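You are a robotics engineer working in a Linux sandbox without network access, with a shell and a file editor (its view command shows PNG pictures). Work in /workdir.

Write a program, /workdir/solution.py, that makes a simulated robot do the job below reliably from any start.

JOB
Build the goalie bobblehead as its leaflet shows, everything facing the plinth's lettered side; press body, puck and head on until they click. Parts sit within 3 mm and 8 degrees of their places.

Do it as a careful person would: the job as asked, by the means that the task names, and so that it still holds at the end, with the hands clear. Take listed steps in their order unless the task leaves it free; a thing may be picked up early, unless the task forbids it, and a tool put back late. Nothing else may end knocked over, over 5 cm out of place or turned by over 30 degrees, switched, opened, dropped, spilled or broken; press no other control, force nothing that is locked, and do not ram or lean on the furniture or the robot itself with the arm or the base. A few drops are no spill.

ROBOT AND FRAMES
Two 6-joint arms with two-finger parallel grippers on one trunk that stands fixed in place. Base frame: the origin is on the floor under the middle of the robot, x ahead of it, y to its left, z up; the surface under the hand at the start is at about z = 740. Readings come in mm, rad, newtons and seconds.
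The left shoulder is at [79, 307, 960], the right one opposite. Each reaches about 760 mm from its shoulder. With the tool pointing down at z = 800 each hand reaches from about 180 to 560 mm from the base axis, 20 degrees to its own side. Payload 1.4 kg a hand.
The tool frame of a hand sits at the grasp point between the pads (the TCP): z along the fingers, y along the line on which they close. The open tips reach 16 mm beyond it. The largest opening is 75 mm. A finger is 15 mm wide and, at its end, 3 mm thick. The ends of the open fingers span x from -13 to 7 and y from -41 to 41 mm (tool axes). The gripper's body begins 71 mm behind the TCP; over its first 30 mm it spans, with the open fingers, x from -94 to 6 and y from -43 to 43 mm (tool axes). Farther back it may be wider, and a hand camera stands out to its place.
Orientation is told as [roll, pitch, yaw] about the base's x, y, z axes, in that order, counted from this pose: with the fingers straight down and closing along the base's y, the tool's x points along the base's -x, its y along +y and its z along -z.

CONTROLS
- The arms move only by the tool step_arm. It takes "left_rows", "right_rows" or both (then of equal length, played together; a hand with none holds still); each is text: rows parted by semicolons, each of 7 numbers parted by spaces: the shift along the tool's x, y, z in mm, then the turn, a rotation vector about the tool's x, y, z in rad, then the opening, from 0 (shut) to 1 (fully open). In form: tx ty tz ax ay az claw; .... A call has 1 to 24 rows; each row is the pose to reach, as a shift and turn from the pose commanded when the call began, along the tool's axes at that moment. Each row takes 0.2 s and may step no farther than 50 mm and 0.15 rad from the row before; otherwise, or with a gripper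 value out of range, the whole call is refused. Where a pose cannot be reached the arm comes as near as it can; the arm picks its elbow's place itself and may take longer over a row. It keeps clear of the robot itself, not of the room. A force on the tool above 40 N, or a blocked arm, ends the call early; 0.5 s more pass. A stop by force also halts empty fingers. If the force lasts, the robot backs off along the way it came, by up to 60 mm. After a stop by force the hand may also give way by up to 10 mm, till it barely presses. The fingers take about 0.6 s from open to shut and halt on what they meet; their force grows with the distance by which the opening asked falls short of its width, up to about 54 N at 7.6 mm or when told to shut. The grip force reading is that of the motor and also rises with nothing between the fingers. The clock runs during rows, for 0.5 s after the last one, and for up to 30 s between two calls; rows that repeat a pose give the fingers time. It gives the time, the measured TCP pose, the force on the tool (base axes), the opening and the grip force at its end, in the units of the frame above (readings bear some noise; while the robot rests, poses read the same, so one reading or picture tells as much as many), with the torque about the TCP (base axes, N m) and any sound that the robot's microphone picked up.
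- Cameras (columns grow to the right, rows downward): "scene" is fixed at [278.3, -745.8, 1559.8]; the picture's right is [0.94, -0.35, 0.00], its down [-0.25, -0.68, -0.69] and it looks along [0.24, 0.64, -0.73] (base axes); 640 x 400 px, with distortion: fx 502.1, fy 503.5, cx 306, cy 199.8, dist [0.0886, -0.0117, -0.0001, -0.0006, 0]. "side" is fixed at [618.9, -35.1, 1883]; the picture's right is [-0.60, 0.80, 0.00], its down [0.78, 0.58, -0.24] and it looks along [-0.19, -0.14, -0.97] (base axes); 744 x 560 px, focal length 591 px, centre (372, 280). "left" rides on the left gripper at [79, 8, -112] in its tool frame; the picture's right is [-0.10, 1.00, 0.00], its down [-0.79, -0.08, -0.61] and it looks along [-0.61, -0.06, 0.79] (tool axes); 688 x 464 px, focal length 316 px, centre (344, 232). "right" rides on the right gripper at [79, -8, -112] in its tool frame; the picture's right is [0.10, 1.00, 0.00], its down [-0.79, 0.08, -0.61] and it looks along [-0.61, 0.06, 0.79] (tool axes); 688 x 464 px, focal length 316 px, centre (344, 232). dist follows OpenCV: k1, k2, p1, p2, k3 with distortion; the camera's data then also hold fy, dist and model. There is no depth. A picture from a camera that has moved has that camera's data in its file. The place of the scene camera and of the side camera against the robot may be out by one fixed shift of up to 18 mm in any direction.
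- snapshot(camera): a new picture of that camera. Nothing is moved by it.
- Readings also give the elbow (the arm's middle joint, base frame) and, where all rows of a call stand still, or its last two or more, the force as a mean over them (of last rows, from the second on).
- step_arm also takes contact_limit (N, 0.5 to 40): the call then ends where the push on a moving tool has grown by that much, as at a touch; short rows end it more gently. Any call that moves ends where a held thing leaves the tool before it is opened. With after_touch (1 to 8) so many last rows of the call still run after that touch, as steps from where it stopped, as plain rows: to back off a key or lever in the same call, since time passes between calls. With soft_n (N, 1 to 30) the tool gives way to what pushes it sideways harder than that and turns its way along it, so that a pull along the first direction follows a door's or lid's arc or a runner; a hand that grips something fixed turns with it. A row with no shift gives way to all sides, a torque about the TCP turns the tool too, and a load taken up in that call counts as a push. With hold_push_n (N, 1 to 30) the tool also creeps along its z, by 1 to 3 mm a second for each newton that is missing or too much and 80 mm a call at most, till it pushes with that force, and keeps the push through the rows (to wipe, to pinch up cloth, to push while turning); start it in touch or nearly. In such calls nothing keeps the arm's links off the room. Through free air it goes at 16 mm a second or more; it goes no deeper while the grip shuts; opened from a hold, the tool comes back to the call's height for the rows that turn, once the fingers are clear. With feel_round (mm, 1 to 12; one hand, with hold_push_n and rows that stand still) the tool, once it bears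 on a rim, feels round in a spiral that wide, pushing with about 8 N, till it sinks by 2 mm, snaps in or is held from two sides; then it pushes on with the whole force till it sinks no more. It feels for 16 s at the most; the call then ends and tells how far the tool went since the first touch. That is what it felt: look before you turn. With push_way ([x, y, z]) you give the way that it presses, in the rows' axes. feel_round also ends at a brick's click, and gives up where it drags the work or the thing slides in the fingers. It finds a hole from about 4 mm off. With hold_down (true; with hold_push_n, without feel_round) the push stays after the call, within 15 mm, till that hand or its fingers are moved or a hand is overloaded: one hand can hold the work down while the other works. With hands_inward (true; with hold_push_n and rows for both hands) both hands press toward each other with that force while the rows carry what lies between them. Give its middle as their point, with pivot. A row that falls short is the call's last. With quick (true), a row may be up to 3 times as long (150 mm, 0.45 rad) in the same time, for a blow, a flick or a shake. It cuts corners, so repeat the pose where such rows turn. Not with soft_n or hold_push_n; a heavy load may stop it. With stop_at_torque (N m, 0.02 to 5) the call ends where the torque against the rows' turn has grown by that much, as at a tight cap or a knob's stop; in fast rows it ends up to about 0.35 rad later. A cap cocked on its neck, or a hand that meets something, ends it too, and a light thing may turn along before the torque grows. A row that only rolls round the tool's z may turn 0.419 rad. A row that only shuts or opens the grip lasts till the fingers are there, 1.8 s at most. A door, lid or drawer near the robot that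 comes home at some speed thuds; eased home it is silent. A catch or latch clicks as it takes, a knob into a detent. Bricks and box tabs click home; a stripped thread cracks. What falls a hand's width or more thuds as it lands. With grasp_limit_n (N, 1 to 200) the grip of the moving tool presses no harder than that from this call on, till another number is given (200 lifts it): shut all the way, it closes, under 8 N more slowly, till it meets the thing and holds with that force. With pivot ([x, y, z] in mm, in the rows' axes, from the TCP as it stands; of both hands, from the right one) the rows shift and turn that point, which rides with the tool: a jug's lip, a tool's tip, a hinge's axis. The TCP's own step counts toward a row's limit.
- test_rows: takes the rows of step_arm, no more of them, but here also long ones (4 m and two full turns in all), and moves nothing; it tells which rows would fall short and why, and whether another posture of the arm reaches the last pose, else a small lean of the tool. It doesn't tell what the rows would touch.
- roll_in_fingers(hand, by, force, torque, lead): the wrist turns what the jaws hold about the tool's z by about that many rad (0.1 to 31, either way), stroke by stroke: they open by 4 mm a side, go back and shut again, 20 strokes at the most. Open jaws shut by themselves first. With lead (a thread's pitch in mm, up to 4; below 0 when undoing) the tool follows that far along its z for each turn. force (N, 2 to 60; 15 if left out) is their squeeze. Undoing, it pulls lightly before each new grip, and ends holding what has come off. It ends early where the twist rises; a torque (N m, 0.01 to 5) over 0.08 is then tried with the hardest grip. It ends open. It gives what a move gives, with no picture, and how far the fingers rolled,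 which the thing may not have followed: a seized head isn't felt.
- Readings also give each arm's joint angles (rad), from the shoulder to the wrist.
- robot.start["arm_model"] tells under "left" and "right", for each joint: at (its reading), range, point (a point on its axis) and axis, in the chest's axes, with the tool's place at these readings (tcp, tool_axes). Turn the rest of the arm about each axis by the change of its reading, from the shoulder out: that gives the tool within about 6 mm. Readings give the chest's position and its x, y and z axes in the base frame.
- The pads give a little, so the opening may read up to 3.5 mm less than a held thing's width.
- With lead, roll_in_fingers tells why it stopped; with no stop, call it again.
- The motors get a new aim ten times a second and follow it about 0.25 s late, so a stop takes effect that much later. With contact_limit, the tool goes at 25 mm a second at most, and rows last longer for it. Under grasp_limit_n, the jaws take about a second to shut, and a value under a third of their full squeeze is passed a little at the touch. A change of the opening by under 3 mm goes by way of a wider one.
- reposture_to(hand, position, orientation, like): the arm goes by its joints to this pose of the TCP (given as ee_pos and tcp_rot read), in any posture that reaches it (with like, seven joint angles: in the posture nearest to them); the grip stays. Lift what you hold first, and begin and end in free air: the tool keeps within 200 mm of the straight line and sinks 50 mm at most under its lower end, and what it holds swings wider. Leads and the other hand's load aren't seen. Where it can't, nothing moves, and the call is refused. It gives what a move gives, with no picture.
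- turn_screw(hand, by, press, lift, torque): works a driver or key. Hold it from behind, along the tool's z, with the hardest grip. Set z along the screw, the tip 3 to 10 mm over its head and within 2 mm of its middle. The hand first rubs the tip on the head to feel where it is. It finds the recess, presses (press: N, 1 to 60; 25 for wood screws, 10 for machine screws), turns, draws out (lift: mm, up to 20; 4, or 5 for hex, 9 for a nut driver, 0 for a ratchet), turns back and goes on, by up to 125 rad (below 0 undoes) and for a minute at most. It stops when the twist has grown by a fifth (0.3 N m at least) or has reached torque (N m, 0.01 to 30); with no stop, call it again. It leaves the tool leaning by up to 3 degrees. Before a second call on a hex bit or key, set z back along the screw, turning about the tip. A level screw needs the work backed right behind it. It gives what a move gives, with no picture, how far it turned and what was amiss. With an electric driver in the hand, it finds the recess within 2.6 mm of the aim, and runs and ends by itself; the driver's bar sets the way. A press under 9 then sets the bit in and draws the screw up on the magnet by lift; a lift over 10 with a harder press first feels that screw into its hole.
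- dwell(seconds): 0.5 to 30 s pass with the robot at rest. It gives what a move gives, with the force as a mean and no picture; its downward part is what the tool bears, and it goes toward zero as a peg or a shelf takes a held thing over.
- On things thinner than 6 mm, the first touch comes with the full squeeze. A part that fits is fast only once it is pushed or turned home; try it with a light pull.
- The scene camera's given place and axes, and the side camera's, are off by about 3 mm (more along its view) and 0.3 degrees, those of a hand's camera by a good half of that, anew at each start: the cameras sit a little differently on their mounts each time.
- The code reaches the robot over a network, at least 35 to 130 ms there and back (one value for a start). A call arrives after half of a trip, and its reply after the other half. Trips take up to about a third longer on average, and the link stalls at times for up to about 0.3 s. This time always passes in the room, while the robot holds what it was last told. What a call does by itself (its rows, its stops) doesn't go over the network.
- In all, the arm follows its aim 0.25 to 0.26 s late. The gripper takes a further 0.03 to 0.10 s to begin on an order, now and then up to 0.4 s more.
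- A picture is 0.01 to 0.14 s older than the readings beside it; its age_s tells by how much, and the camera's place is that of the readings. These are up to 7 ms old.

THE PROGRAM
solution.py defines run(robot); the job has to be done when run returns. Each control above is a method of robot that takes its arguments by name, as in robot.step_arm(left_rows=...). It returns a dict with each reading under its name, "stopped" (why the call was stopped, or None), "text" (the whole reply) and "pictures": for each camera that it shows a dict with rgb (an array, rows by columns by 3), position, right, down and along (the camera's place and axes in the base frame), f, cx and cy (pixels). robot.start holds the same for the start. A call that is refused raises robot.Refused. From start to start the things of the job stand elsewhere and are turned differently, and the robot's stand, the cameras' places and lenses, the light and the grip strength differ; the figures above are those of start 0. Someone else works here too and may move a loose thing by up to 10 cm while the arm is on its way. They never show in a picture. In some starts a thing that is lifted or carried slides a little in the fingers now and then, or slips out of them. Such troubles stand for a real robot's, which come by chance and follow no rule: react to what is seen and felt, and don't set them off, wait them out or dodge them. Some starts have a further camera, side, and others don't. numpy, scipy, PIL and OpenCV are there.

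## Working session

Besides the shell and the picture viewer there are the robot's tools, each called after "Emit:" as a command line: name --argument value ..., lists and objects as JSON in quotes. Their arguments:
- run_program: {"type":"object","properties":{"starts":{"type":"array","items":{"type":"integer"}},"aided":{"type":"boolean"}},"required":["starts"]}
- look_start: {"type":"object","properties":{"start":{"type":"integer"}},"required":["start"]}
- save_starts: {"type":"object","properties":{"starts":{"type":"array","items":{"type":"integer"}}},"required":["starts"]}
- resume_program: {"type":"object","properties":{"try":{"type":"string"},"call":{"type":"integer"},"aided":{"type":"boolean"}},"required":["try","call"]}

Start 0 reads:
time: 0.0
left_ee_pos: [297.6, 405.9, 957.6]
left_tcp_rot: [-0.002, 0.01, 0.012]
left_contact_force: [0.5, 0.5, 0.5]
left_moment: [0.02, 0.0, 0.0]
left_width: 75.2
left_grip_force: 0.0
left_joint angles: [-0.36, 0.124, 0.0, 1.785, 1.244, 1.573, -0.349]
left_elbow: [107.3, 315.8, 1220.5]
right_ee_pos: [217.5, -510.8, 1023.4]
right_tcp_rot: [0.0, 0.005, -0.014]
right_contact_force: [-0.6, -0.2, 0.1]
right_moment: [0.03, -0.03, 0.0]
right_width: 74.9
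right_grip_force: 0.1
right_joint angles: [-0.808, 0.091, 0.0, 1.56, 1.496, 1.574, -0.794]
right_elbow: [88.5, -332.2, 1221.5]
chest position: [0.0, 0.2, 959.8]
chest axes: [[1.0, 0.0, 0.0], [0.0, 1.0, 0.0], [0.0, 0.0, 1.0]]
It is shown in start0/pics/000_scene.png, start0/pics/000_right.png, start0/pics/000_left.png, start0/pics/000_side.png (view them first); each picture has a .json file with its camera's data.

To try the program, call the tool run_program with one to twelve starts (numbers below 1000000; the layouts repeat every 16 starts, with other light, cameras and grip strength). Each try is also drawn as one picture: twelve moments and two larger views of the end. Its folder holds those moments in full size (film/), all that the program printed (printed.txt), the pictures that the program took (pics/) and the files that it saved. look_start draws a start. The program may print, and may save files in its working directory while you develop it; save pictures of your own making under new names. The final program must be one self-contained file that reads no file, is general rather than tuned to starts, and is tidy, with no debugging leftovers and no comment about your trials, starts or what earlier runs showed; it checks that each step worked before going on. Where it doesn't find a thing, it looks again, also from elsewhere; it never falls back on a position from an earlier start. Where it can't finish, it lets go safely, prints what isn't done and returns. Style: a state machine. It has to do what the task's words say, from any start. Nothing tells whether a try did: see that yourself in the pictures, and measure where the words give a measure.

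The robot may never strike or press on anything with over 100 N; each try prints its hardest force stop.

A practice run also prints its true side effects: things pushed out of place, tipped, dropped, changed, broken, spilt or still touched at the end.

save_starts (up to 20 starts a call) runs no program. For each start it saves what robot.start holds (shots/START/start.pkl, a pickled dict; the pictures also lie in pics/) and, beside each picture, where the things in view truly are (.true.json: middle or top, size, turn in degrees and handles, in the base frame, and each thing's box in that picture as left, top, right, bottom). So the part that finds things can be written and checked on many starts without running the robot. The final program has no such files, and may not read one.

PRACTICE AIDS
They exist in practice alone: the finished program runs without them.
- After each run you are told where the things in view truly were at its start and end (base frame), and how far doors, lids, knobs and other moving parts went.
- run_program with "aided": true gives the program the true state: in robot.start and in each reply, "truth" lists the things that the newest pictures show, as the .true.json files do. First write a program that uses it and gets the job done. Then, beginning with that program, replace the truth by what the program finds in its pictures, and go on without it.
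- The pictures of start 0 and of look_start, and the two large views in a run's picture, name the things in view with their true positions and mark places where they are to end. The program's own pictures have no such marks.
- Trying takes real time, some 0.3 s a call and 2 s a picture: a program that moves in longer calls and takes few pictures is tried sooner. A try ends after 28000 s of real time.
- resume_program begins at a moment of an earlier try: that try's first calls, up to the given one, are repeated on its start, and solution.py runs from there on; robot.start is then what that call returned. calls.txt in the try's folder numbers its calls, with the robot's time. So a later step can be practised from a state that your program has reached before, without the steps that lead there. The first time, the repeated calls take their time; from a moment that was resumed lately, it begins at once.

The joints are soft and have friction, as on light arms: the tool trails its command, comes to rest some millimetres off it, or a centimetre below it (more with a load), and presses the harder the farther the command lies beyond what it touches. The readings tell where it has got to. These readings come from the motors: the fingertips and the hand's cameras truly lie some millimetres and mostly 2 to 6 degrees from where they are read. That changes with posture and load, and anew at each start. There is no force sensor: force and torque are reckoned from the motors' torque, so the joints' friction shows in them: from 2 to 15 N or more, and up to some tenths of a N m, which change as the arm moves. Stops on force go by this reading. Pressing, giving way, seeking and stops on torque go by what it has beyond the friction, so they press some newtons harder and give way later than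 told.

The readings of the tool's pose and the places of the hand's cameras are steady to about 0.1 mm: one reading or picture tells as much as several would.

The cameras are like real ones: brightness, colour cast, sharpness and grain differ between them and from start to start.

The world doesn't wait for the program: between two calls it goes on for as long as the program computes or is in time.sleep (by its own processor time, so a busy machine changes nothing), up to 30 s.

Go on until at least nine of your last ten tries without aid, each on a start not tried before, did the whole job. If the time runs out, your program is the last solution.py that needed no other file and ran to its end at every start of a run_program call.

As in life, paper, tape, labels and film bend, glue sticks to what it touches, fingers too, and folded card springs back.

```bash
cd /workdir; ls -laR . | head -50; cat start0/pics/*.json; nproc; free -g; python3 -c "import cv2, scipy, numpy; print(cv2.__version__, scipy.__version__, numpy.__version__)"
```

```text
.:
total 16
drwxr-xr-x  4 agent agent 4096 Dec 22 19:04 .
drwxr-xr-x 22 root  root  4096 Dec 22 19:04 ..
drwxr-xr-x  2 agent agent 4096 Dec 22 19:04 pics
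drwxr-xr-x  3 agent agent 4096 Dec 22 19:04 start0

./pics:
total 8
drwxr-xr-x 2 agent agent 4096 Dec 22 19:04 .
drwxr-xr-x 4 agent agent 4096 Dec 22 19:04 ..

./start0:
total 12
drwxr-xr-x 3 agent agent 4096 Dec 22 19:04 .
drwxr-xr-x 4 agent agent 4096 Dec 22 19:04 ..
drwxr-xr-x 2 agent agent 4096 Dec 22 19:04 pics

./start0/pics:
total 1704
drwxr-xr-x 2 agent agent   4096 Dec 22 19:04 .
drwxr-xr-x 3 agent agent   4096 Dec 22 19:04 ..
-rw-r--r-- 1 agent agent    198 Jan  1  1970 000_left.json
-rw-r--r-- 1 agent agent 418035 Jan  1  1970 000_left.png
-rw-r--r-- 1 agent agent    197 Jan  1  1970 000_right.json
-rw-r--r-- 1 agent agent 364249 Jan  1  1970 000_right.png
-rw-r--r-- 1 agent agent    276 Jan  1  1970 000_scene.json
-rw-r--r-- 1 agent agent 370393 Jan  1  1970 000_scene.png
-rw-r--r-- 1 agent agent    195 Jan  1  1970 000_side.json
-rw-r--r-- 1 agent agent 559635 Jan  1  1970 000_side.png
{"position": [221.1, 412.2, 1071.7], "right": [0.0868, 0.9962, -0.0015], "down": [0.7942, -0.0684, 0.6038], "along": [0.6013, -0.0536, -0.7972], "f": 316.1, "cx": 344.0, "cy": 232.0, "age_s": 0.042}{"position": [140.2, -517.7, 1136.0], "right": [-0.0831, 0.9965, 0.0016], "down": [0.7908, 0.0649, 0.6087], "along": [0.6065, 0.0518, -0.7934], "f": 316.1, "cx": 344.0, "cy": 232.0, "age_s": 0.042}{"position": [278.3, -745.8, 1559.8], "right": [0.9379, -0.3468, 0.0], "down": [-0.2522, -0.682, -0.6865], "along": [0.2381, 0.6439, -0.7271], "f": 502.1, "cx": 306.0, "cy": 199.8, "fy": 503.5, "dist": [0.0886, -0.0117, -0.0001, -0.0006, 0], "model": "radial", "age_s": 0.074}{"position": [618.9, -35.1, 1883.0], "right": [-0.5982, 0.8013, 0.0], "down": [0.7785, 0.5812, -0.237], "along": [-0.1899, -0.1418, -0.9715], "f": 591.4, "cx": 372.0, "cy": 280.0, "age_s": 0.051}2
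               total        used        free      shared  buff/cache   available
Mem:               3           0           3           0           0           3
Swap:              0           0           0
4.12.0 1.16.1 2.3.5
```

View /workdir/start0/pics/000_scene.png

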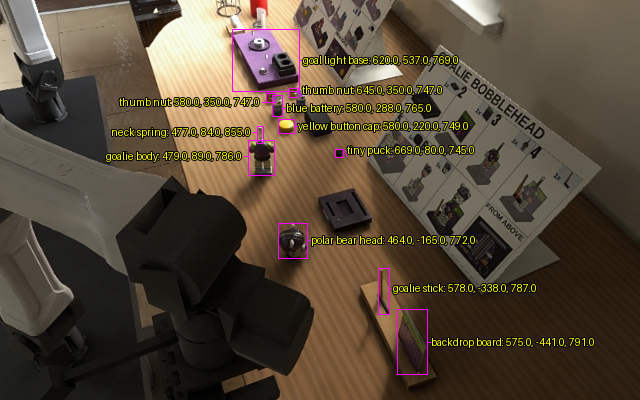

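View /workdir/start0/pics/000_right.png

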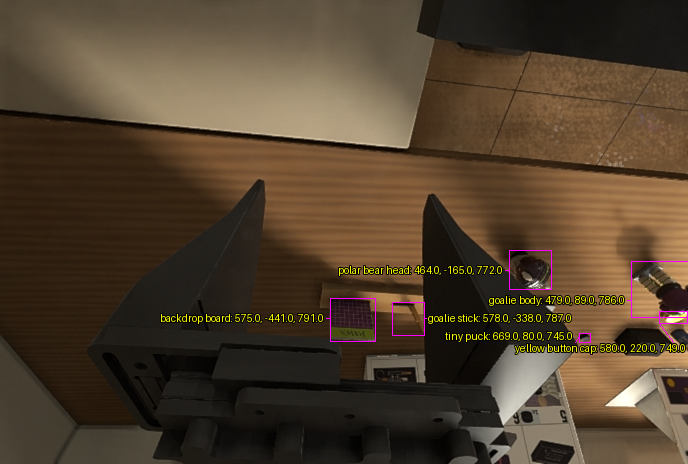

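View /workdir/start0/pics/000_left.png

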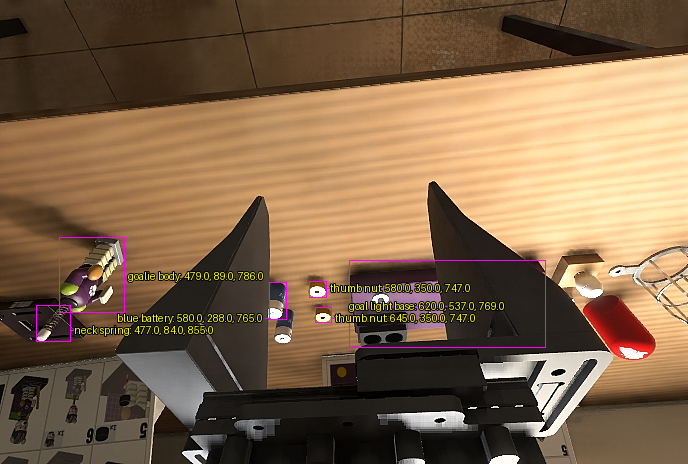

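View /workdir/start0/pics/000_side.png

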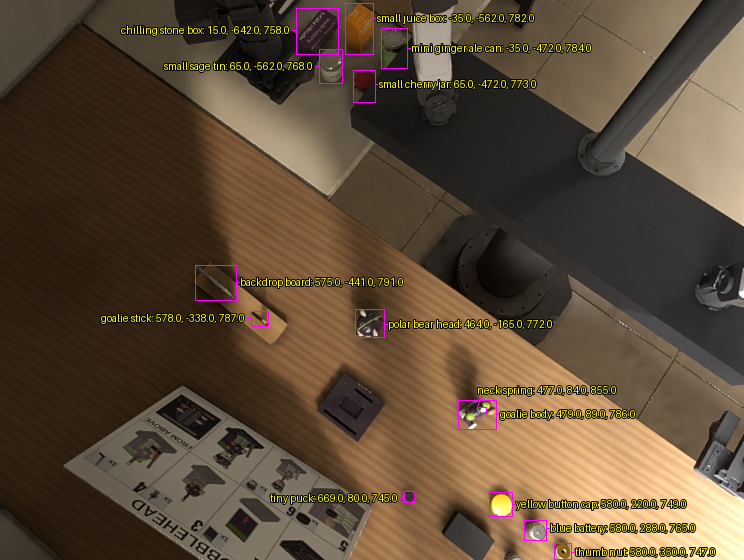

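Emit:
save_starts --starts '[0,1,2,3,4,5,6,7,8,9,10,11,12,13,14,15]'

```text
shots/0: start.pkl, pics/000_scene.true.json, pics/000_right.true.json, pics/000_left.true.json, pics/000_side.true.json
shots/1: start.pkl, pics/000_scene.true.json, pics/000_right.true.json, pics/000_left.true.json, pics/000_side.true.json
shots/2: start.pkl, pics/000_scene.true.json, pics/000_right.true.json, pics/000_left.true.json, pics/000_side.true.json
shots/3: start.pkl, pics/000_scene.true.json, pics/000_right.true.json, pics/000_left.true.json, pics/000_side.true.json
shots/4: start.pkl, pics/000_scene.true.json, pics/000_right.true.json, pics/000_left.true.json, pics/000_side.true.json
shots/5: start.pkl, pics/000_scene.true.json, pics/000_right.true.json, pics/000_left.true.json, pics/000_side.true.json
shots/6: start.pkl, pics/000_scene.true.json, pics/000_right.true.json, pics/000_left.true.json, pics/000_side.true.json
shots/7: start.pkl, pics/000_scene.true.json, pics/000_right.true.json, pics/000_left.true.json, pics/000_side.true.json
shots/8: start.pkl, pics/000_scene.true.json, pics/000_right.true.json, pics/000_left.true.json, pics/000_side.true.json
shots/9: start.pkl, pics/000_scene.true.json, pics/000_right.true.json, pics/000_left.true.json, pics/000_side.true.json
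shots/10: start.pkl, pics/000_scene.true.json, pics/000_right.true.json, pics/000_left.true.json, pics/000_side.true.json
shots/11: start.pkl, pics/000_scene.true.json, pics/000_right.true.json, pics/000_left.true.json, pics/000_side.true.json
shots/12: start.pkl, pics/000_scene.true.json, pics/000_right.true.json, pics/000_left.true.json, pics/000_side.true.json
shots/13: start.pkl, pics/000_scene.true.json, pics/000_right.true.json, pics/000_left.true.json, pics/000_side.true.json
shots/14: start.pkl, pics/000_scene.true.json, pics/000_right.true.json, pics/000_left.true.json, pics/000_side.true.json
shots/15: start.pkl, pics/000_scene.true.json, pics/000_right.true.json, pics/000_left.true.json, pics/000_side.true.json
```

```bash
cd /workdir; ls shots/*/pics | head -40; for f in shots/0/pics/*.true.json; do echo $f; cat $f; echo; done; python3 -c "
import pickle
d=pickle.load(open('shots/0/start.pkl','rb'))
for k,v in d.items():
    if k!='pictures': print(k,':',v)
for k,v in d['pictures'].items(): print(k,{a:(b if a!='rgb' else b.shape) for a,b in v.items()})
"
```

```text
shots/0/pics:
000_left.json
000_left.png
000_left.true.json
000_right.json
000_right.png
000_right.true.json
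000_scene.json
000_scene.png
000_scene.true.json
000_side.json
000_side.png
000_side.true.json

shots/1/pics:
000_left.json
000_left.png
000_left.true.json
000_right.json
000_right.png
000_right.true.json
000_scene.json
000_scene.png
000_scene.true.json
000_side.json
000_side.png
000_side.true.json

shots/10/pics:
000_left.json
000_left.png
000_left.true.json
000_right.json
000_right.png
000_right.true.json
000_scene.json
000_scene.png
000_scene.true.json
000_side.json
000_side.png
shots/0/pics/000_left.true.json
{"time_s": 0.0, "things": [{"name": "backdrop board", "centre": [575.0, -441.0, 791.0], "size": [72.0, 4.0, 90.0], "yaw": -92.0, "tilt": 0, "foot_top_z": [746.0, 836.0]}, {"name": "goalie stick", "centre": [578.0, -338.0, 787.0], "size": [51.0, 4.0, 80.0], "yaw": -92.0, "tilt": 0, "foot_top_z": [747.0, 827.0]}, {"name": "goalie body", "centre": [479.0, 89.0, 786.0], "size": [64.0, 35.0, 93.0], "yaw": 161.0, "tilt": 0, "foot_top_z": [740.0, 833.0], "box": [59, 237, 124, 312]}, {"name": "tiny puck", "centre": [669.0, 80.0, 745.0], "size": [18.0, 18.0, 10.0], "yaw": 38.0, "tilt": 0, "foot_top_z": [740.0, 750.0]}, {"name": "polar bear head", "centre": [464.0, -165.0, 772.0], "size": [53.0, 56.0, 64.0], "yaw": 158.0, "tilt": 0, "foot_top_z": [740.0, 804.0]}, {"name": "small cherry jar", "centre": [65.0, -472.0, 773.0], "size": [50.0, 50.0, 66.0], "yaw": 180.0, "tilt": 0, "foot_top_z": [740.0, 806.0]}, {"name": "small sage tin", "centre": [65.0, -562.0, 768.0], "size": [46.0, 46.0, 56.0], "yaw": 180.0, "tilt": 0, "foot_top_z": [740.0, 796.0]}, {"name": "mini ginger ale can", "centre": [-35.0, -472.0, 784.0], "size": [53.0, 53.0, 88.0], "yaw": 180.0, "tilt": 0, "foot_top_z": [740.0, 828.0]}, {"name": "small juice box", "centre": [-35.0, -562.0, 782.0], "size": [50.0, 38.0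, 85.0], "yaw": 180.0, "tilt": 0, "foot_top_z": [740.0, 825.0]}, {"name": "thumb nut", "centre": [580.0, 350.0, 747.0], "size": [26.0, 26.0, 15.0], "yaw": -90.0, "tilt": 0, "foot_top_z": [740.0, 755.0], "box": [309, 281, 326, 297]}, {"name": "chilling stone box", "centre": [15.0, -642.0, 758.0], "size": [100.0, 40.0, 36.0], "yaw": 180.0, "tilt": 0, "foot_top_z": [740.0, 776.0]}, {"name": "blue battery", "centre": [580.0, 288.0, 765.0], "size": [26.0, 26.0, 50.0], "yaw": -90.0, "tilt": 0, "foot_top_z": [740.0, 790.0], "box": [269, 282, 286, 319]}, {"name": "neck spring", "centre": [477.0, 84.0, 855.0], "moves": "turns", "axis": [-0.95, 0.32, 0.0], "pivot": [477.0, 84.0, 876.0], "now": -0.0, "shut_open": [0.0, 10.0], "box": [36, 305, 70, 341]}, {"name": "yellow button cap", "centre": [580.0, 220.0, 749.0], "size": [40.0, 40.0, 18.0], "yaw": -90.0, "tilt": 0, "foot_top_z": [740.0, 758.0]}, {"name": "goal light base", "centre": [620.0, 537.0, 769.0], "size": [275.0, 120.0, 58.0], "yaw": -90.0, "tilt": 0, "foot_top_z": [740.0, 798.0], "box": [349, 260, 545, 347]}, {"name": "thumb nut", "centre": [645.0, 350.0, 747.0], "size": [26.0, 26.0, 15.0], "yaw": -90.0, "tilt": 0, "foot_top_z": [740.0, 755.0], "box": [315, 307, 331, 322]}]}
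shots/0/pics/000_right.true.json
{"time_s": 0.0, "things": [{"name": "backdrop board", "centre": [575.0, -441.0, 791.0], "size": [72.0, 4.0, 90.0], "yaw": -92.0, "tilt": 0, "foot_top_z": [746.0, 836.0], "box": [330, 298, 375, 341]}, {"name": "goalie stick", "centre": [578.0, -338.0, 787.0], "size": [51.0, 4.0, 80.0], "yaw": -92.0, "tilt": 0, "foot_top_z": [747.0, 827.0], "box": [392, 302, 424, 335]}, {"name": "goalie body", "centre": [479.0, 89.0, 786.0], "size": [64.0, 35.0, 93.0], "yaw": 161.0, "tilt": 0, "foot_top_z": [740.0, 833.0], "box": [631, 261, 688, 317]}, {"name": "tiny puck", "centre": [669.0, 80.0, 745.0], "size": [18.0, 18.0, 10.0], "yaw": 38.0, "tilt": 0, "foot_top_z": [740.0, 750.0], "box": [579, 333, 590, 342]}, {"name": "polar bear head", "centre": [464.0, -165.0, 772.0], "size": [53.0, 56.0, 64.0], "yaw": 158.0, "tilt": 0, "foot_top_z": [740.0, 804.0], "box": [509, 250, 551, 289]}, {"name": "small cherry jar", "centre": [65.0, -472.0, 773.0], "size": [50.0, 50.0, 66.0], "yaw": 180.0, "tilt": 0, "foot_top_z": [740.0, 806.0]}, {"name": "small sage tin", "centre": [65.0, -562.0, 768.0], "size": [46.0, 46.0, 56.0], "yaw": 180.0, "tilt": 0, "foot_top_z": [740.0, 796.0]}, {"name": "mini ginger ale can", "centre": [-35.0, -472.0, 784.0], "size": [53.0, 53.0, 88.0], "yaw": 180.0, "tilt": 0, "foot_top_z": [740.0, 828.0]}, {"name": "small juice box", "centre": [-35.0, -562.0, 782.0], "size": [50.0, 38.0, 85.0], "yaw": 180.0, "tilt": 0, "foot_top_z": [740.0, 825.0]}, {"name": "thumb nut", "centre": [580.0, 350.0, 747.0], "size": [26.0, 26.0, 15.0], "yaw": -90.0, "tilt": 0, "foot_top_z": [740.0, 755.0]}, {"name": "chilling stone box", "centre": [15.0, -642.0, 758.0], "size": [100.0, 40.0, 36.0], "yaw": 180.0, "tilt": 0, "foot_top_z": [740.0, 776.0]}, {"name": "blue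 battery", "centre": [580.0, 288.0, 765.0], "size": [26.0, 26.0, 50.0], "yaw": -90.0, "tilt": 0, "foot_top_z": [740.0, 790.0]}, {"name": "neck spring", "centre": [477.0, 84.0, 855.0], "moves": "turns", "axis": [-0.95, 0.32, 0.0], "pivot": [477.0, 84.0, 876.0], "now": -0.0, "shut_open": [0.0, 10.0]}, {"name": "yellow button cap", "centre": [580.0, 220.0, 749.0], "size": [40.0, 40.0, 18.0], "yaw": -90.0, "tilt": 0, "foot_top_z": [740.0, 758.0], "box": [659, 311, 687, 323]}, {"name": "goal light base", "centre": [620.0, 537.0, 769.0], "size": [275.0, 120.0, 58.0], "yaw": -90.0, "tilt": 0, "foot_top_z": [740.0, 798.0]}, {"name": "thumb nut", "centre": [645.0, 350.0, 747.0], "size": [26.0, 26.0, 15.0], "yaw": -90.0, "tilt": 0, "foot_top_z": [740.0, 755.0]}]}
shots/0/pics/000_scene.true.json
{"time_s": 0.0, "things": [{"name": "backdrop board", "centre": [575.0, -441.0, 791.0], "size": [72.0, 4.0, 90.0], "yaw": -92.0, "tilt": 0, "foot_top_z": [746.0, 836.0], "box": [397, 309, 427, 374]}, {"name": "goalie stick", "centre": [578.0, -338.0, 787.0], "size": [51.0, 4.0, 80.0], "yaw": -92.0, "tilt": 0, "foot_top_z": [747.0, 827.0], "box": [378, 268, 389, 314]}, {"name": "goalie body", "centre": [479.0, 89.0, 786.0], "size": [64.0, 35.0, 93.0], "yaw": 161.0, "tilt": 0, "foot_top_z": [740.0, 833.0], "box": [248, 140, 274, 175]}, {"name": "tiny puck", "centre": [669.0, 80.0, 745.0], "size": [18.0, 18.0, 10.0], "yaw": 38.0, "tilt": 0, "foot_top_z": [740.0, 750.0], "box": [335, 149, 343, 157]}, {"name": "polar bear head", "centre": [464.0, -165.0, 772.0], "size": [53.0, 56.0, 64.0], "yaw": 158.0, "tilt": 0, "foot_top_z": [740.0, 804.0], "box": [278, 223, 307, 258]}, {"name": "small cherry jar", "centre": [65.0, -472.0, 773.0], "size": [50.0, 50.0, 66.0], "yaw": 180.0, "tilt": 0, "foot_top_z":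 [740.0, 806.0]}, {"name": "small sage tin", "centre": [65.0, -562.0, 768.0], "size": [46.0, 46.0, 56.0], "yaw": 180.0, "tilt": 0, "foot_top_z": [740.0, 796.0]}, {"name": "mini ginger ale can", "centre": [-35.0, -472.0, 784.0], "size": [53.0, 53.0, 88.0], "yaw": 180.0, "tilt": 0, "foot_top_z": [740.0, 828.0]}, {"name": "small juice box", "centre": [-35.0, -562.0, 782.0], "size": [50.0, 38.0, 85.0], "yaw": 180.0, "tilt": 0, "foot_top_z": [740.0, 825.0]}, {"name": "thumb nut", "centre": [580.0, 350.0, 747.0], "size": [26.0, 26.0, 15.0], "yaw": -90.0, "tilt": 0, "foot_top_z": [740.0, 755.0], "box": [266, 93, 275, 102]}, {"name": "chilling stone box", "centre": [15.0, -642.0, 758.0], "size": [100.0, 40.0, 36.0], "yaw": 180.0, "tilt": 0, "foot_top_z": [740.0, 776.0]}, {"name": "blue battery", "centre": [580.0, 288.0, 765.0], "size": [26.0, 26.0, 50.0], "yaw": -90.0, "tilt": 0, "foot_top_z": [740.0, 790.0], "box": [272, 95, 282, 116]}, {"name": "neck spring", "centre": [477.0, 84.0, 855.0], "moves": "turns", "axis": [-0.95, 0.32, 0.0], "pivot": [477.0, 84.0, 876.0], "now": -0.0, "shut_open": [0.0, 10.0], "box": [257, 126, 263, 143]}, {"name": "yellow button cap", "centre": [580.0, 220.0, 749.0], "size": [40.0, 40.0, 18.0], "yaw": -90.0, "tilt": 0, "foot_top_z": [740.0, 758.0], "box": [278, 119, 294, 133]}, {"name": "goal light base", "centre": [620.0, 537.0, 769.0], "size": [275.0, 120.0, 58.0], "yaw": -90.0, "tilt": 0, "foot_top_z": [740.0, 798.0], "box": [232, 29, 299, 91]}, {"name": "thumb nut", "centre": [645.0, 350.0, 747.0], "size": [26.0, 26.0, 15.0], "yaw": -90.0, "tilt": 0, "foot_top_z": [740.0, 755.0], "box": [289, 88, 298, 97]}]}
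shots/0/pics/000_side.true.json
{"time_s": 0.0, "things": [{"name": "backdrop board", "centre": [575.0, -441.0, 791.0], "size": [72.0, 4.0, 90.0], "yaw": -92.0, "tilt": 0, "foot_top_z": [746.0, 836.0], "box": [195, 265, 236, 300]}, {"name": "goalie stick", "centre": [578.0, -338.0, 787.0], "size": [51.0, 4.0, 80.0], "yaw": -92.0, "tilt": 0, "foot_top_z": [747.0, 827.0], "box": [251, 311, 268, 326]}, {"name": "goalie body", "centre": [479.0, 89.0, 786.0], "size": [64.0, 35.0, 93.0], "yaw": 161.0, "tilt": 0, "foot_top_z": [740.0, 833.0], "box": [458, 400, 496, 429]}, {"name": "tiny puck", "centre": [669.0, 80.0, 745.0], "size": [18.0, 18.0, 10.0], "yaw": 38.0, "tilt": 0, "foot_top_z": [740.0, 750.0], "box": [404, 491, 414, 502]}, {"name": "polar bear head", "centre": [464.0, -165.0, 772.0], "size": [53.0, 56.0, 64.0], "yaw": 158.0, "tilt": 0, "foot_top_z": [740.0, 804.0], "box": [355, 309, 384, 337]}, {"name": "small cherry jar", "centre": [65.0, -472.0, 773.0], "size": [50.0, 50.0, 66.0], "yaw": 180.0, "tilt": 0, "foot_top_z": [740.0, 806.0], "box": [353, 70, 375, 102]}, {"name": "small sage tin", "centre": [65.0, -562.0, 768.0], "size": [46.0, 46.0, 56.0], "yaw": 180.0, "tilt": 0, "foot_top_z": [740.0, 796.0], "box": [319, 49, 342, 83]}, {"name": "mini ginger ale can", "centre": [-35.0, -472.0, 784.0], "size": [53.0, 53.0, 88.0], "yaw": 180.0, "tilt": 0, "foot_top_z": [740.0, 828.0], "box": [381, 28, 407, 68]}, {"name": "small juice box", "centre": [-35.0, -562.0, 782.0], "size": [50.0, 38.0, 85.0], "yaw": 180.0, "tilt": 0, "foot_top_z": [740.0, 825.0], "box": [345, 3, 373, 54]}, {"name": "thumb nut", "centre": [580.0, 350.0, 747.0], "size": [26.0, 26.0, 15.0], "yaw": -90.0, "tilt": 0, "foot_top_z": [740.0, 755.0], "box": [554, 543, 571, 559]}, {"name": "chilling stone box",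 "centre": [15.0, -642.0, 758.0], "size": [100.0, 40.0, 36.0], "yaw": 180.0, "tilt": 0, "foot_top_z": [740.0, 776.0], "box": [296, 8, 338, 54]}, {"name": "blue battery", "centre": [580.0, 288.0, 765.0], "size": [26.0, 26.0, 50.0], "yaw": -90.0, "tilt": 0, "foot_top_z": [740.0, 790.0], "box": [524, 520, 546, 540]}, {"name": "neck spring", "centre": [477.0, 84.0, 855.0], "moves": "turns", "axis": [-0.95, 0.32, 0.0], "pivot": [477.0, 84.0, 876.0], "now": -0.0, "shut_open": [0.0, 10.0], "box": [477, 407, 486, 413]}, {"name": "yellow button cap", "centre": [580.0, 220.0, 749.0], "size": [40.0, 40.0, 18.0], "yaw": -90.0, "tilt": 0, "foot_top_z": [740.0, 758.0], "box": [489, 492, 512, 516]}, {"name": "goal light base", "centre": [620.0, 537.0, 769.0], "size": [275.0, 120.0, 58.0], "yaw": -90.0, "tilt": 0, "foot_top_z": [740.0, 798.0]}, {"name": "thumb nut", "centre": [645.0, 350.0, 747.0], "size": [26.0, 26.0, 15.0], "yaw": -90.0, "tilt": 0, "foot_top_z": [740.0, 755.0]}]}
stopped : None
text : time: 0.0
left_ee_pos: [297.6, 405.9, 957.6]
left_tcp_rot: [-0.002, 0.01, 0.012]
left_contact_force: [0.5, 0.5, 0.5]
left_moment: [0.02, 0.0, 0.0]
left_width: 75.2
left_grip_force: 0.0
left_joint angles: [-0.36, 0.124, 0.0, 1.785, 1.244, 1.573, -0.349]
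left_elbow: [107.3, 315.8, 1220.5]
right_ee_pos: [217.5, -510.8, 1023.4]
right_tcp_rot: [0.0, 0.005, -0.014]
right_contact_force: [-0.6, -0.2, 0.1]
right_moment: [0.03, -0.03, 0.0]
right_width: 74.9
right_grip_force: 0.1
right_joint angles: [-0.808, 0.091, 0.0, 1.56, 1.496, 1.574, -0.794]
right_elbow: [88.5, -332.2, 1221.5]
chest position: [0.0, 0.2, 959.8]
chest axes: [[1.0, 0.0, 0.0], [0.0, 1.0, 0.0], [0.0, 0.0, 1.0]]
time : 0.0
left_ee_pos : [297.6, 405.9, 957.6]
left_tcp_rot : [-0.002, 0.01, 0.012]
left_contact_force : [0.5, 0.5, 0.5]
left_moment : [0.02, 0.0, 0.0]
left_width : 75.2
left_grip_force : 0.0
left_joint angles : [-0.36, 0.124, 0.0, 1.785, 1.244, 1.573, -0.349]
left_elbow : [107.3, 315.8, 1220.5]
right_ee_pos : [217.5, -510.8, 1023.4]
right_tcp_rot : [0.0, 0.005, -0.014]
right_contact_force : [-0.6, -0.2, 0.1]
right_moment : [0.03, -0.03, 0.0]
right_width : 74.9
right_grip_force : 0.1
right_joint angles : [-0.808, 0.091, 0.0, 1.56, 1.496, 1.574, -0.794]
right_elbow : [88.5, -332.2, 1221.5]
chest position : [0.0, 0.2, 959.8]
chest axes : [[1.0, 0.0, 0.0], [0.0, 1.0, 0.0], [0.0, 0.0, 1.0]]
arm_model : {'left': {'at': [-0.36024, 0.12374, 0.0, 1.78477, 1.24372, 1.57254, -0.34819], 'range': [[-2.58309, 3.01942], [-1.53589, 2.05949], [0.0, 0.0], [0.03491, 3.05433], [-1.53589, 1.53589], [0.03491, 3.10669], [-2.05949, 2.05949]], 'point': [[60.0, 300.0, -40.9], [78.7, 307.0, 0.0], [78.7, 307.0, 0.0], [109.2, 318.5, 262.0], [344.2, 407.0, 237.4], [380.4, 420.7, 163.0], [343.0, 406.7, 128.1]], 'axis': [[0.0, 0.0, -1.0], [-0.3524, 0.9358, 0.0], [0.0, 0.0, 0.0], [-0.3524, 0.9358, 0.0], [-0.3524, 0.9358, 0.0], [0.9358, 0.3524, -0.0108], [0.0107, 0.0021, 0.9999]], 'slides': [False, False, False, False, False, False, False], 'tcp': [297.6, 405.9, -2.4], 'tool_axes': [[-0.9999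, -0.0119, 0.0107], [-0.0119, 0.9999, -0.002], [-0.0107, -0.0021, -0.9999]]}, 'right': {'at': [-0.80774, 0.09006, 0.0, 1.55963, 1.49487, 1.57411, -0.79447], 'range': [[-2.58309, 3.01942], [-1.53589, 2.05949], [0.0, 0.0], [0.03491, 3.05433], [-1.53589, 1.53589], [0.03491, 3.10669], [-2.05949, 2.05949]], 'point': [[60.0, -300.0, -40.9], [73.8, -314.4, 0.0], [73.8, -314.4, 0.0], [90.3, -331.6, 262.9], [262.3, -511.5, 303.4], [289.4, -540.0, 229.3], [262.0, -511.4, 194.1]], 'axis': [[0.0, 0.0, 1.0], [0.7228, 0.6911, 0.0], [0.0, 0.0, 0.0], [0.7228, 0.6911, 0.0], [0.7228, 0.6911, 0.0], [-0.6911, 0.7228, 0.003], [-0.0044, -0.0001, -1.0]], 'slides': [False, False, False, False, False, False, False], 'tcp': [217.4, -510.8, 63.3], 'tool_axes': [[-0.9999, 0.0133, 0.0044], [0.0133, 0.9999, -0.0002], [-0.0044, -0.0001, -1.0]]}}
scene {'position': array([ 278.3, -745.8, 1559.8]), 'right': array([ 0.9379, -0.3468,  0.    ]), 'down': array([-0.2522, -0.682 , -0.6865]), 'along': array([ 0.2381,  0.6439, -0.7271]), 'f': 502.1, 'cx': 306.0, 'cy': 199.8, 'fy': 503.5, 'dist': array([ 0.0886, -0.0117, -0.0001, -0.0006,  0.    ]), 'model': 'radial', 'age_s': 0.074, 'rgb': (400, 640, 3)}
right {'position': array([ 140.2, -517.7, 1136. ]), 'right': array([-0.0831,  0.9965,  0.0016]), 'down': array([0.7908, 0.0649, 0.6087]), 'along': array([ 0.6065,  0.0518, -0.7934]), 'f': 316.1, 'cx': 344.0, 'cy': 232.0, 'age_s': 0.042, 'rgb': (464, 688, 3)}
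left {'position': array([ 221.1,  412.2, 1071.7]), 'right': array([ 0.0868,  0.9962, -0.0015]), 'down': array([ 0.7942, -0.0684,  0.6038]), 'along': array([ 0.6013, -0.0536, -0.7972]), 'f': 316.1, 'cx': 344.0, 'cy': 232.0, 'age_s': 0.042, 'rgb': (464, 688, 3)}
side {'position': array([ 618.9,  -35.1, 1883. ]), 'right': array([-0.5982,  0.8013,  0.    ]), 'down': array([ 0.7785,  0.5812, -0.237 ]), 'along': array([-0.1899, -0.1418, -0.9715]), 'f': 591.4, 'cx': 372.0, 'cy': 280.0, 'age_s': 0.051, 'rgb': (560, 744, 3)}
```

```bash
cd /workdir; python3 -c "
import json,pickle,os
for s in range(16):
    d=pickle.load(open(f'shots/{s}/start.pkl','rb'))
    t=json.load(open(f'shots/{s}/pics/000_scene.true.json'))
    print('== start',s, list(d['pictures'].keys()), 'L',d['left_ee_pos'],d['left_tcp_rot'],'R',d['right_ee_pos'],d['right_tcp_rot'],d['chest position'], 'scene',d['pictures']['scene']['position'])
    for th in t['things']:
        if any(k in th['name'] for k in ['backdrop','goalie','puck','head','spring','plinth']):
            print('   ',th['name'],th['centre'],th.get('size'),th.get('yaw'),th.get('foot_top_z'))
    print('    other:',[(th['name'],th['centre'][:2]) for th in t['things'] if not any(k in th['name'] for k in ['backdrop','goalie','puck','head','spring','plinth'])])
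"
python3 -c "
from PIL import Image
ims=[Image.open(f'/workdir/shots/{s}/pics/000_scene.png') for s in range(16)]
print([i.size for i in ims])
for k in range(4):
    W=Image.new('RGB',(1280,800))
    for j in range(4):
        W.paste(ims[k*4+j].resize((640,400)),((j%2)*640,(j//2)*400))
    W.save(f'/tmp/sc{k}.png')
"
```

```text
== start 0 ['scene', 'right', 'left', 'side'] L [297.6, 405.9, 957.6] [-0.002, 0.01, 0.012] R [217.5, -510.8, 1023.4] [0.0, 0.005, -0.014] [0.0, 0.2, 959.8] scene [ 278.3 -745.8 1559.8]
    backdrop board [575.0, -441.0, 791.0] [72.0, 4.0, 90.0] -92.0 [746.0, 836.0]
    goalie stick [578.0, -338.0, 787.0] [51.0, 4.0, 80.0] -92.0 [747.0, 827.0]
    goalie body [479.0, 89.0, 786.0] [64.0, 35.0, 93.0] 161.0 [740.0, 833.0]
    tiny puck [669.0, 80.0, 745.0] [18.0, 18.0, 10.0] 38.0 [740.0, 750.0]
    polar bear head [464.0, -165.0, 772.0] [53.0, 56.0, 64.0] 158.0 [740.0, 804.0]
    neck spring [477.0, 84.0, 855.0] None None None
    other: [('small cherry jar', [65.0, -472.0]), ('small sage tin', [65.0, -562.0]), ('mini ginger ale can', [-35.0, -472.0]), ('small juice box', [-35.0, -562.0]), ('thumb nut', [580.0, 350.0]), ('chilling stone box', [15.0, -642.0]), ('blue battery', [580.0, 288.0]), ('yellow button cap', [580.0, 220.0]), ('goal light base', [620.0, 537.0]), ('thumb nut', [645.0, 350.0])]
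== start 1 ['scene', 'right', 'left', 'side'] L [266.7, -52.9, 961.9] [-0.005, -0.011, -0.018] R [187.6, -620.8, 957.8] [-0.005, -0.008, -0.014] [0.1, -0.0, 960.0] scene [ 567.7 -792.9 1502.9]
    backdrop board [477.0, -394.0, 791.0] [72.0, 4.0, 90.0] -84.0 [746.0, 836.0]
    goalie stick [466.0, -292.0, 787.0] [51.0, 4.0, 80.0] -84.0 [747.0, 827.0]
    goalie body [326.0, -311.0, 786.0] [64.0, 35.0, 93.0] 169.0 [740.0, 833.0]
    tiny puck [475.0, -49.0, 745.0] [18.0, 18.0, 10.0] -39.0 [740.0, 750.0]
    polar bear head [419.0, -519.0, 772.0] [53.0, 56.0, 64.0] 25.0 [740.0, 804.0]
    neck spring [325.0, -317.0, 855.0] None None None
    bobblehead plinth [455.0, -150.0, 752.0] [96.0, 86.0, 24.0] -90.0 [740.0, 764.0]
    other: [('small sage tin', [-85.0, -612.0]), ('small cherry jar', [-85.0, -522.0]), ('yellow button cap', [430.0, 170.0]), ('battery cover', [510.0, 150.0]), ('blue battery', [430.0, 238.0]), ('slotted rest', [472.0, -347.0]), ('blue battery', [495.0, 238.0]), ('mini ginger ale can', [-185.0, -522.0]), ('thumb nut', [430.0, 300.0])]
== start 2 ['scene', 'right', 'left', 'side'] L [306.5, 251.7, 957.1] [0.011, -0.004, -0.011] R [265.2, -59.0, 957.8] [0.002, -0.002, 0.014] [0.1, -0.3, 959.8] scene [ 552.  -553.7 1334.9]
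    backdrop board [605.0, 37.0, 791.0] [72.0, 4.0, 90.0] -14.0 [746.0, 836.0]
    goalie stick [505.0, 62.0, 787.0] [51.0, 4.0, 80.0] -14.0 [747.0, 827.0]
    goalie body [559.0, 223.0, 786.0] [64.0, 35.0, 93.0] 125.0 [740.0, 833.0]
    tiny puck [411.0, 109.0, 745.0] [18.0, 18.0, 10.0] -36.0 [740.0, 750.0]
    polar bear head [322.0, 147.0, 772.0] [53.0, 56.0, 64.0] 175.0 [740.0, 804.0]
    bobblehead plinth [428.0, 216.0, 752.0] [96.0, 86.0, 24.0] -45.0 [740.0, 764.0]
    neck spring [555.0, 220.0, 855.0] None None None
    goalie bobblehead leaflet [596.0, 447.0, 873.0] [420.0, 193.0, 265.0] -59.0 [740.0, 1005.0]
    other: [('battery cover', [255.0, 467.0]), ('blue battery', [182.0, 518.0]), ('slotted rest', [559.0, 49.0]), ('small cherry jar', [309.0, -429.0]), ('thumb nut', [138.0, 562.0])]
== start 3 ['scene', 'right', 'left', 'side'] L [269.6, -14.9, 960.1] [-0.011, 0.007, -0.016] R [185.7, -629.1, 957.7] [-0.009, -0.009, -0.016] [-0.2, 0.0, 960.0] scene [ 540.1  307.8 1435.3]
    backdrop board [272.0, -579.0, 791.0] [72.0, 4.0, 90.0] -154.0 [746.0, 836.0]
    goalie stick [365.0, -533.0, 787.0] [51.0, 4.0, 80.0] -154.0 [747.0, 827.0]
    goalie body [603.0, -147.0, 786.0] [64.0, 35.0, 93.0] -169.0 [740.0, 833.0]
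    tiny puck [395.0, -366.0, 745.0] [18.0, 18.0, 10.0] 27.0 [740.0, 750.0]
    polar bear head [480.0, -133.0, 772.0] [53.0, 56.0, 64.0] 117.0 [740.0, 804.0]
    neck spring [604.0, -152.0, 855.0] None None None
    bobblehead plinth [499.0, -286.0, 752.0] [96.0, 86.0, 24.0] -135.0 [740.0, 764.0]
    other: [('slotted rest', [315.0, -557.0])]
== start 4 ['scene', 'right', 'left', 'side'] L [315.3, 345.4, 957.0] [-0.002, 0.021, 0.012] R [241.8, -364.5, 956.4] [0.008, -0.007, 0.019] [-0.0, -0.2, 960.1] scene [ -94.5  257.6 1599. ]
    backdrop board [489.0, -525.0, 791.0] [72.0, 4.0, 90.0] -58.0 [746.0, 836.0]
    goalie stick [434.0, -438.0, 787.0] [51.0, 4.0, 80.0] -58.0 [747.0, 827.0]
    goalie body [484.0, -336.0, 786.0] [64.0, 35.0, 93.0] 41.0 [740.0, 833.0]
    tiny puck [529.0, -82.0, 745.0] [18.0, 18.0, 10.0] -40.0 [740.0, 750.0]
    polar bear head [325.0, -126.0, 772.0] [53.0, 56.0, 64.0] -31.0 [740.0, 804.0]
    neck spring [481.0, -332.0, 855.0] None None None
    bobblehead plinth [505.0, -200.0, 752.0] [96.0, 86.0, 24.0] -90.0 [740.0, 764.0]
    other: [('thumb nut', [480.0, 250.0]), ('blue battery', [480.0, 188.0]), ('goal light base', [520.0, 437.0]), ('thumb nut', [545.0, 250.0]), ('slotted rest', [464.0, -485.0]), ('blue battery', [545.0, 188.0]), ('yellow button cap', [480.0, 120.0]), ('small cherry jar', [-35.0, -572.0]), ('bulb rest', [485.0, 635.0])]
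== start 5 ['scene', 'right', 'left', 'side'] L [263.7, -47.0, 960.1] [0.023, 0.007, -0.016] R [236.7, -313.1, 997.3] [0.011, -0.003, 0.021] [-0.1, 0.0, 960.2] scene [ 152.2 -860.1 1352.7]
    backdrop board [409.0, -460.0, 791.0] [72.0, 4.0, 90.0] -73.0 [746.0, 836.0]
    goalie stick [379.0, -361.0, 787.0] [51.0, 4.0, 80.0] -73.0 [747.0, 827.0]
    goalie body [497.0, 14.0, 786.0] [64.0, 35.0, 93.0] -103.0 [740.0, 833.0]
    tiny puck [384.0, -273.0, 745.0] [18.0, 18.0, 10.0] 56.0 [740.0, 750.0]
    polar bear head [537.0, -275.0, 772.0] [53.0, 56.0, 64.0] -30.0 [740.0, 804.0]
    neck spring [502.0, 13.0, 855.0] None None None
    bobblehead plinth [505.0, -150.0, 752.0] [96.0, 86.0, 24.0] -90.0 [740.0, 764.0]
    other: [('slotted rest', [395.0, -414.0]), ('yellow button cap', [480.0, 170.0]), ('small cherry jar', [-35.0, -522.0]), ('battery cover', [560.0, 150.0]), ('blue battery', [480.0, 238.0])]
== start 6 ['scene', 'right', 'left', 'side'] L [267.9, -36.0, 961.7] [-0.013, 0.0, -0.017] R [273.4, -285.5, 1011.2] [0.003, 0.0, 0.005] [0.0, 0.1, 960.0] scene [ 386.9 -849.6 1409.2]
    backdrop board [545.0, -475.0, 791.0] [72.0, 4.0, 90.0] -108.0 [746.0, 836.0]
    goalie stick [576.0, -376.0, 787.0] [51.0, 4.0, 80.0] -108.0 [747.0, 827.0]
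    goalie body [407.0, -173.0, 786.0] [64.0, 35.0, 93.0] 158.0 [740.0, 833.0]
    tiny puck [447.0, 47.0, 745.0] [18.0, 18.0, 10.0] 65.0 [740.0, 750.0]
    polar bear head [454.0, -326.0, 772.0] [53.0, 56.0, 64.0] 19.0 [740.0, 804.0]
    neck spring [405.0, -178.0, 855.0] None None None
    bobblehead plinth [555.0, -200.0, 752.0] [96.0, 86.0, 24.0] -90.0 [740.0, 764.0]
    other: [('yellow button cap', [530.0, 120.0]), ('blue battery', [530.0, 188.0]), ('battery cover', [610.0, 100.0]), ('slotted rest', [559.0, -429.0]), ('thumb nut', [530.0, 250.0]), ('blue battery', [595.0, 188.0])]
== start 7 ['scene', 'right', 'left', 'side'] L [267.8, -54.1, 961.6] [-0.012, -0.012, -0.019] R [278.6, -355.4, 957.1] [-0.014, 0.002, 0.019] [-0.2, -0.0, 960.0] scene [ 701.8 -571.6 1497.9]
    backdrop board [307.0, -394.0, 791.0] [72.0, 4.0, 90.0] -123.0 [746.0, 836.0]
    goalie stick [364.0, -307.0, 787.0] [51.0, 4.0, 80.0] -123.0 [747.0, 827.0]
    goalie body [460.0, -253.0, 786.0] [64.0, 35.0, 93.0] 105.0 [740.0, 833.0]
    tiny puck [414.0, 28.0, 745.0] [18.0, 18.0, 10.0] -165.0 [740.0, 750.0]
    polar bear head [236.0, -170.0, 772.0] [53.0, 56.0, 64.0] 12.0 [740.0, 804.0]
    neck spring [454.0, -254.0, 855.0] None None None
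    bobblehead plinth [405.0, -100.0, 752.0] [96.0, 86.0, 24.0] -90.0 [740.0, 764.0]
    goalie bobblehead leaflet [636.0, -56.0, 873.0] [420.0, 193.0, 265.0] -90.0 [740.0, 1005.0]
    other: [('slotted rest', [333.0, -354.0]), ('yellow button cap', [380.0, 220.0]), ('battery cover', [460.0, 200.0]), ('blue battery', [380.0, 288.0]), ('blue battery', [445.0, 288.0])]
== start 8 ['scene', 'right', 'left', 'side'] L [271.6, 23.8, 959.8] [0.0, -0.012, -0.018] R [305.3, -250.8, 998.1] [0.01, 0.0, 0.003] [0.0, 0.0, 960.0] scene [ 257.7 -823.9 1421.2]
    backdrop board [503.0, -487.0, 791.0] [72.0, 4.0, 90.0] -83.0 [746.0, 836.0]
    goalie stick [492.0, -384.0, 787.0] [51.0, 4.0, 80.0] -83.0 [747.0, 827.0]
    goalie body [486.0, -62.0, 786.0] [64.0, 35.0, 93.0] -106.0 [740.0, 833.0]
    tiny puck [525.0, -153.0, 745.0] [18.0, 18.0, 10.0] -179.0 [740.0, 750.0]
    polar bear head [511.0, 44.0, 772.0] [53.0, 56.0, 64.0] 146.0 [740.0, 804.0]
    neck spring [491.0, -63.0, 855.0] None None None
    bobblehead plinth [605.0, -150.0, 752.0] [96.0, 86.0, 24.0] -90.0 [740.0, 764.0]
    other: [('slotted rest', [498.0, -439.0]), ('yellow button cap', [580.0, 170.0]), ('blue battery', [580.0, 238.0]), ('battery cover', [660.0, 150.0])]
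== start 9 ['scene', 'right', 'left', 'side'] L [271.6, -22.7, 960.8] [-0.01, -0.009, -0.018] R [314.0, -402.9, 956.7] [-0.014, 0.003, -0.009] [0.1, 0.1, 959.8] scene [ 484.9 -931.5 1378.3]
    backdrop board [546.0, -523.0, 791.0] [72.0, 4.0, 90.0] -99.0 [746.0, 836.0]
    goalie stick [562.0, -421.0, 787.0] [51.0, 4.0, 80.0] -99.0 [747.0, 827.0]
    goalie body [397.0, -146.0, 786.0] [64.0, 35.0, 93.0] -17.0 [740.0, 833.0]
    tiny puck [521.0, -30.0, 745.0] [18.0, 18.0, 10.0] -20.0 [740.0, 750.0]
    polar bear head [391.0, -328.0, 772.0] [53.0, 56.0, 64.0] 30.0 [740.0, 804.0]
    neck spring [399.0, -141.0, 855.0] None None None
    bobblehead plinth [555.0, -150.0, 752.0] [96.0, 86.0, 24.0] -90.0 [740.0, 764.0]
    other: [('slotted rest', [553.0, -476.0]), ('small cherry jar', [15.0, -522.0]), ('yellow button cap', [530.0, 170.0]), ('blue battery', [530.0, 238.0]), ('battery cover', [610.0, 150.0])]
== start 10 ['scene', 'right', 'left', 'side'] L [273.4, -0.8, 985.8] [0.0, -0.016, -0.014] R [156.4, -534.0, 1012.8] [-0.002, 0.005, -0.012] [-0.1, -0.0, 960.0] scene [ 209.7 -686.8 1567.4]
    backdrop board [503.0, -459.0, 791.0] [72.0, 4.0, 90.0] -51.0 [746.0, 836.0]
    goalie stick [438.0, -379.0, 787.0] [51.0, 4.0, 80.0] -51.0 [747.0, 827.0]
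    goalie body [509.0, -36.0, 786.0] [64.0, 35.0, 93.0] -20.0 [740.0, 833.0]
    tiny puck [371.0, -153.0, 745.0] [18.0, 18.0, 10.0] 17.0 [740.0, 750.0]
    polar bear head [338.0, -256.0, 772.0] [53.0, 56.0, 64.0] -57.0 [740.0, 804.0]
    neck spring [511.0, -31.0, 855.0] None None None
    bobblehead plinth [455.0, -200.0, 752.0] [96.0, 86.0, 24.0] -90.0 [740.0, 764.0]
    other: [('yellow button cap', [430.0, 120.0]), ('blue battery', [430.0, 188.0]), ('battery cover', [510.0, 100.0]), ('blue battery', [495.0, 188.0]), ('thumb nut', [430.0, 250.0]), ('thumb nut', [495.0, 250.0]), ('slotted rest', [473.0, -422.0])]
== start 11 ['scene', 'right', 'left', 'side'] L [273.4, 1.6, 959.8] [0.0, -0.014, -0.014] R [308.1, -356.2, 957.2] [0.009, -0.005, 0.019] [-0.0, -0.2, 960.1] scene [ 838.2 -788.1 1347.4]
    backdrop board [408.0, -442.0, 791.0] [72.0, 4.0, 90.0] -73.0 [746.0, 836.0]
    goalie stick [378.0, -343.0, 787.0] [51.0, 4.0, 80.0] -73.0 [747.0, 827.0]
    goalie body [505.0, -445.0, 786.0] [64.0, 35.0, 93.0] -55.0 [740.0, 833.0]
    tiny puck [420.0, -87.0, 745.0] [18.0, 18.0, 10.0] -3.0 [740.0, 750.0]
    polar bear head [425.0, -592.0, 772.0] [53.0, 56.0, 64.0] 22.0 [740.0, 804.0]
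    neck spring [509.0, -442.0, 855.0] None None None
    bobblehead plinth [455.0, -200.0, 752.0] [96.0, 86.0, 24.0] -90.0 [740.0, 764.0]
    goalie bobblehead leaflet [694.0, -211.0, 873.0] [420.0, 193.0, 265.0] -87.0 [740.0, 1005.0]
    other: [('slotted rest', [394.0, -396.0]), ('yellow button cap', [430.0, 120.0]), ('blue battery', [430.0, 188.0]), ('battery cover', [510.0, 100.0]), ('blue battery', [495.0, 188.0]), ('thumb nut', [430.0, 250.0]), ('thumb nut', [495.0, 250.0])]
== start 12 ['scene', 'right', 'left', 'side'] L [267.9, -36.4, 961.7] [-0.019, 0.0, -0.018] R [334.5, -349.1, 990.2] [-0.012, -0.002, 0.021] [-0.0, 0.0, 960.0] scene [ 311.2  516.  1823.8]
    backdrop board [529.0, -456.0, 791.0] [72.0, 4.0, 90.0] -59.0 [746.0, 836.0]
    goalie stick [476.0, -367.0, 787.0] [51.0, 4.0, 80.0] -59.0 [747.0, 827.0]
    goalie body [550.0, -250.0, 786.0] [64.0, 35.0, 93.0] 72.0 [740.0, 833.0]
    tiny puck [511.0, 63.0, 745.0] [18.0, 18.0, 10.0] 8.0 [740.0, 750.0]
    polar bear head [643.0, -488.0, 772.0] [53.0, 56.0, 64.0] 101.0 [740.0, 804.0]
    neck spring [544.0, -249.0, 855.0] None None None
    bobblehead plinth [555.0, -150.0, 752.0] [96.0, 86.0, 24.0] -90.0 [740.0, 764.0]
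    other: [('slotted rest', [505.0, -414.0]), ('yellow button cap', [530.0, 170.0]), ('small cherry jar', [15.0, -522.0]), ('blue battery', [530.0, 238.0]), ('battery cover', [610.0, 150.0])]
== start 13 ['scene', 'right', 'left', 'side'] L [270.3, -21.5, 961.0] [-0.007, -0.003, -0.019] R [155.9, -532.6, 993.7] [0.002, 0.009, -0.012] [0.1, -0.1, 959.9] scene [  83.6 -664.6 1561.9]
    backdrop board [518.0, -525.0, 791.0] [72.0, 4.0, 90.0] -96.0 [746.0, 836.0]
    goalie stick [529.0, -422.0, 787.0] [51.0, 4.0, 80.0] -96.0 [747.0, 827.0]
    goalie body [383.0, -164.0, 786.0] [64.0, 35.0, 93.0] -35.0 [740.0, 833.0]
    tiny puck [521.0, 1.0, 745.0] [18.0, 18.0, 10.0] 157.0 [740.0, 750.0]
    polar bear head [437.0, -358.0, 772.0] [53.0, 56.0, 64.0] 107.0 [740.0, 804.0]
    neck spring [386.0, -160.0, 855.0] None None None
    bobblehead plinth [505.0, -200.0, 752.0] [96.0, 86.0, 24.0] -90.0 [740.0, 764.0]
    other: [('small cherry jar', [-35.0, -572.0]), ('small sage tin', [-35.0, -662.0]), ('yellow button cap', [480.0, 120.0]), ('blue battery', [480.0, 188.0]), ('mini ginger ale can', [-135.0, -572.0]), ('battery cover', [560.0, 100.0]), ('blue battery', [545.0, 188.0]), ('thumb nut', [480.0, 250.0]), ('thumb nut', [545.0, 250.0])]
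== start 14 ['scene', 'right', 'left', 'side'] L [273.1, 18.3, 960.2] [-0.002, -0.014, -0.016] R [306.2, -250.8, 957.2] [0.003, -0.003, 0.009] [-0.0, -0.1, 960.0] scene [ 107.4 -607.4 1469.5]
    backdrop board [561.0, -355.0, 791.0] [72.0, 4.0, 90.0] -75.0 [746.0, 836.0]
    goalie stick [534.0, -255.0, 787.0] [51.0, 4.0, 80.0] -75.0 [747.0, 827.0]
    goalie body [338.0, -200.0, 786.0] [64.0, 35.0, 93.0] -72.0 [740.0, 833.0]
    tiny puck [420.0, -228.0, 745.0] [18.0, 18.0, 10.0] -153.0 [740.0, 750.0]
    polar bear head [492.0, 113.0, 772.0] [53.0, 56.0, 64.0] 174.0 [740.0, 804.0]
    neck spring [343.0, -199.0, 855.0] None None None
    bobblehead plinth [505.0, -100.0, 752.0] [96.0, 86.0, 24.0] -90.0 [740.0, 764.0]
    other: [('slotted rest', [549.0, -308.0]), ('yellow button cap', [480.0, 220.0]), ('blue battery', [480.0, 288.0]), ('battery cover', [560.0, 200.0]), ('blue battery', [545.0, 288.0]), ('thumb nut', [480.0, 350.0])]
== start 15 ['scene', 'right', 'left', 'side'] L [294.0, 161.7, 1017.8] [0.012, -0.009, -0.016] R [266.6, -63.0, 1007.6] [-0.007, -0.012, 0.014] [0.1, -0.1, 959.9] scene [ 388.8 -489.5 1525.9]
    backdrop board [751.0, -23.0, 791.0] [72.0, 4.0, 90.0] -45.0 [746.0, 836.0]
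    goalie stick [678.0, 51.0, 787.0] [51.0, 4.0, 80.0] -45.0 [747.0, 827.0]
    goalie body [363.0, 151.0, 786.0] [64.0, 35.0, 93.0] 24.0 [740.0, 833.0]
    tiny puck [442.0, 127.0, 745.0] [18.0, 18.0, 10.0] -152.0 [740.0, 750.0]
    polar bear head [519.0, 35.0, 772.0] [53.0, 56.0, 64.0] -93.0 [740.0, 804.0]
    neck spring [361.0, 156.0, 855.0] None None None
    bobblehead plinth [499.0, 216.0, 752.0] [96.0, 86.0, 24.0] -45.0 [740.0, 764.0]
    other: [('yellow button cap', [255.0, 424.0]), ('battery cover', [325.0, 467.0]), ('blue battery', [207.0, 472.0]), ('blue battery', [253.0, 518.0])]
[(640, 400), (640, 400), (640, 400), (640, 400), (640, 400), (640, 400), (640, 400), (640, 400), (640, 400), (640, 400), (640, 400), (640, 400), (640, 400), (640, 400), (640, 400), (640, 400)]
```

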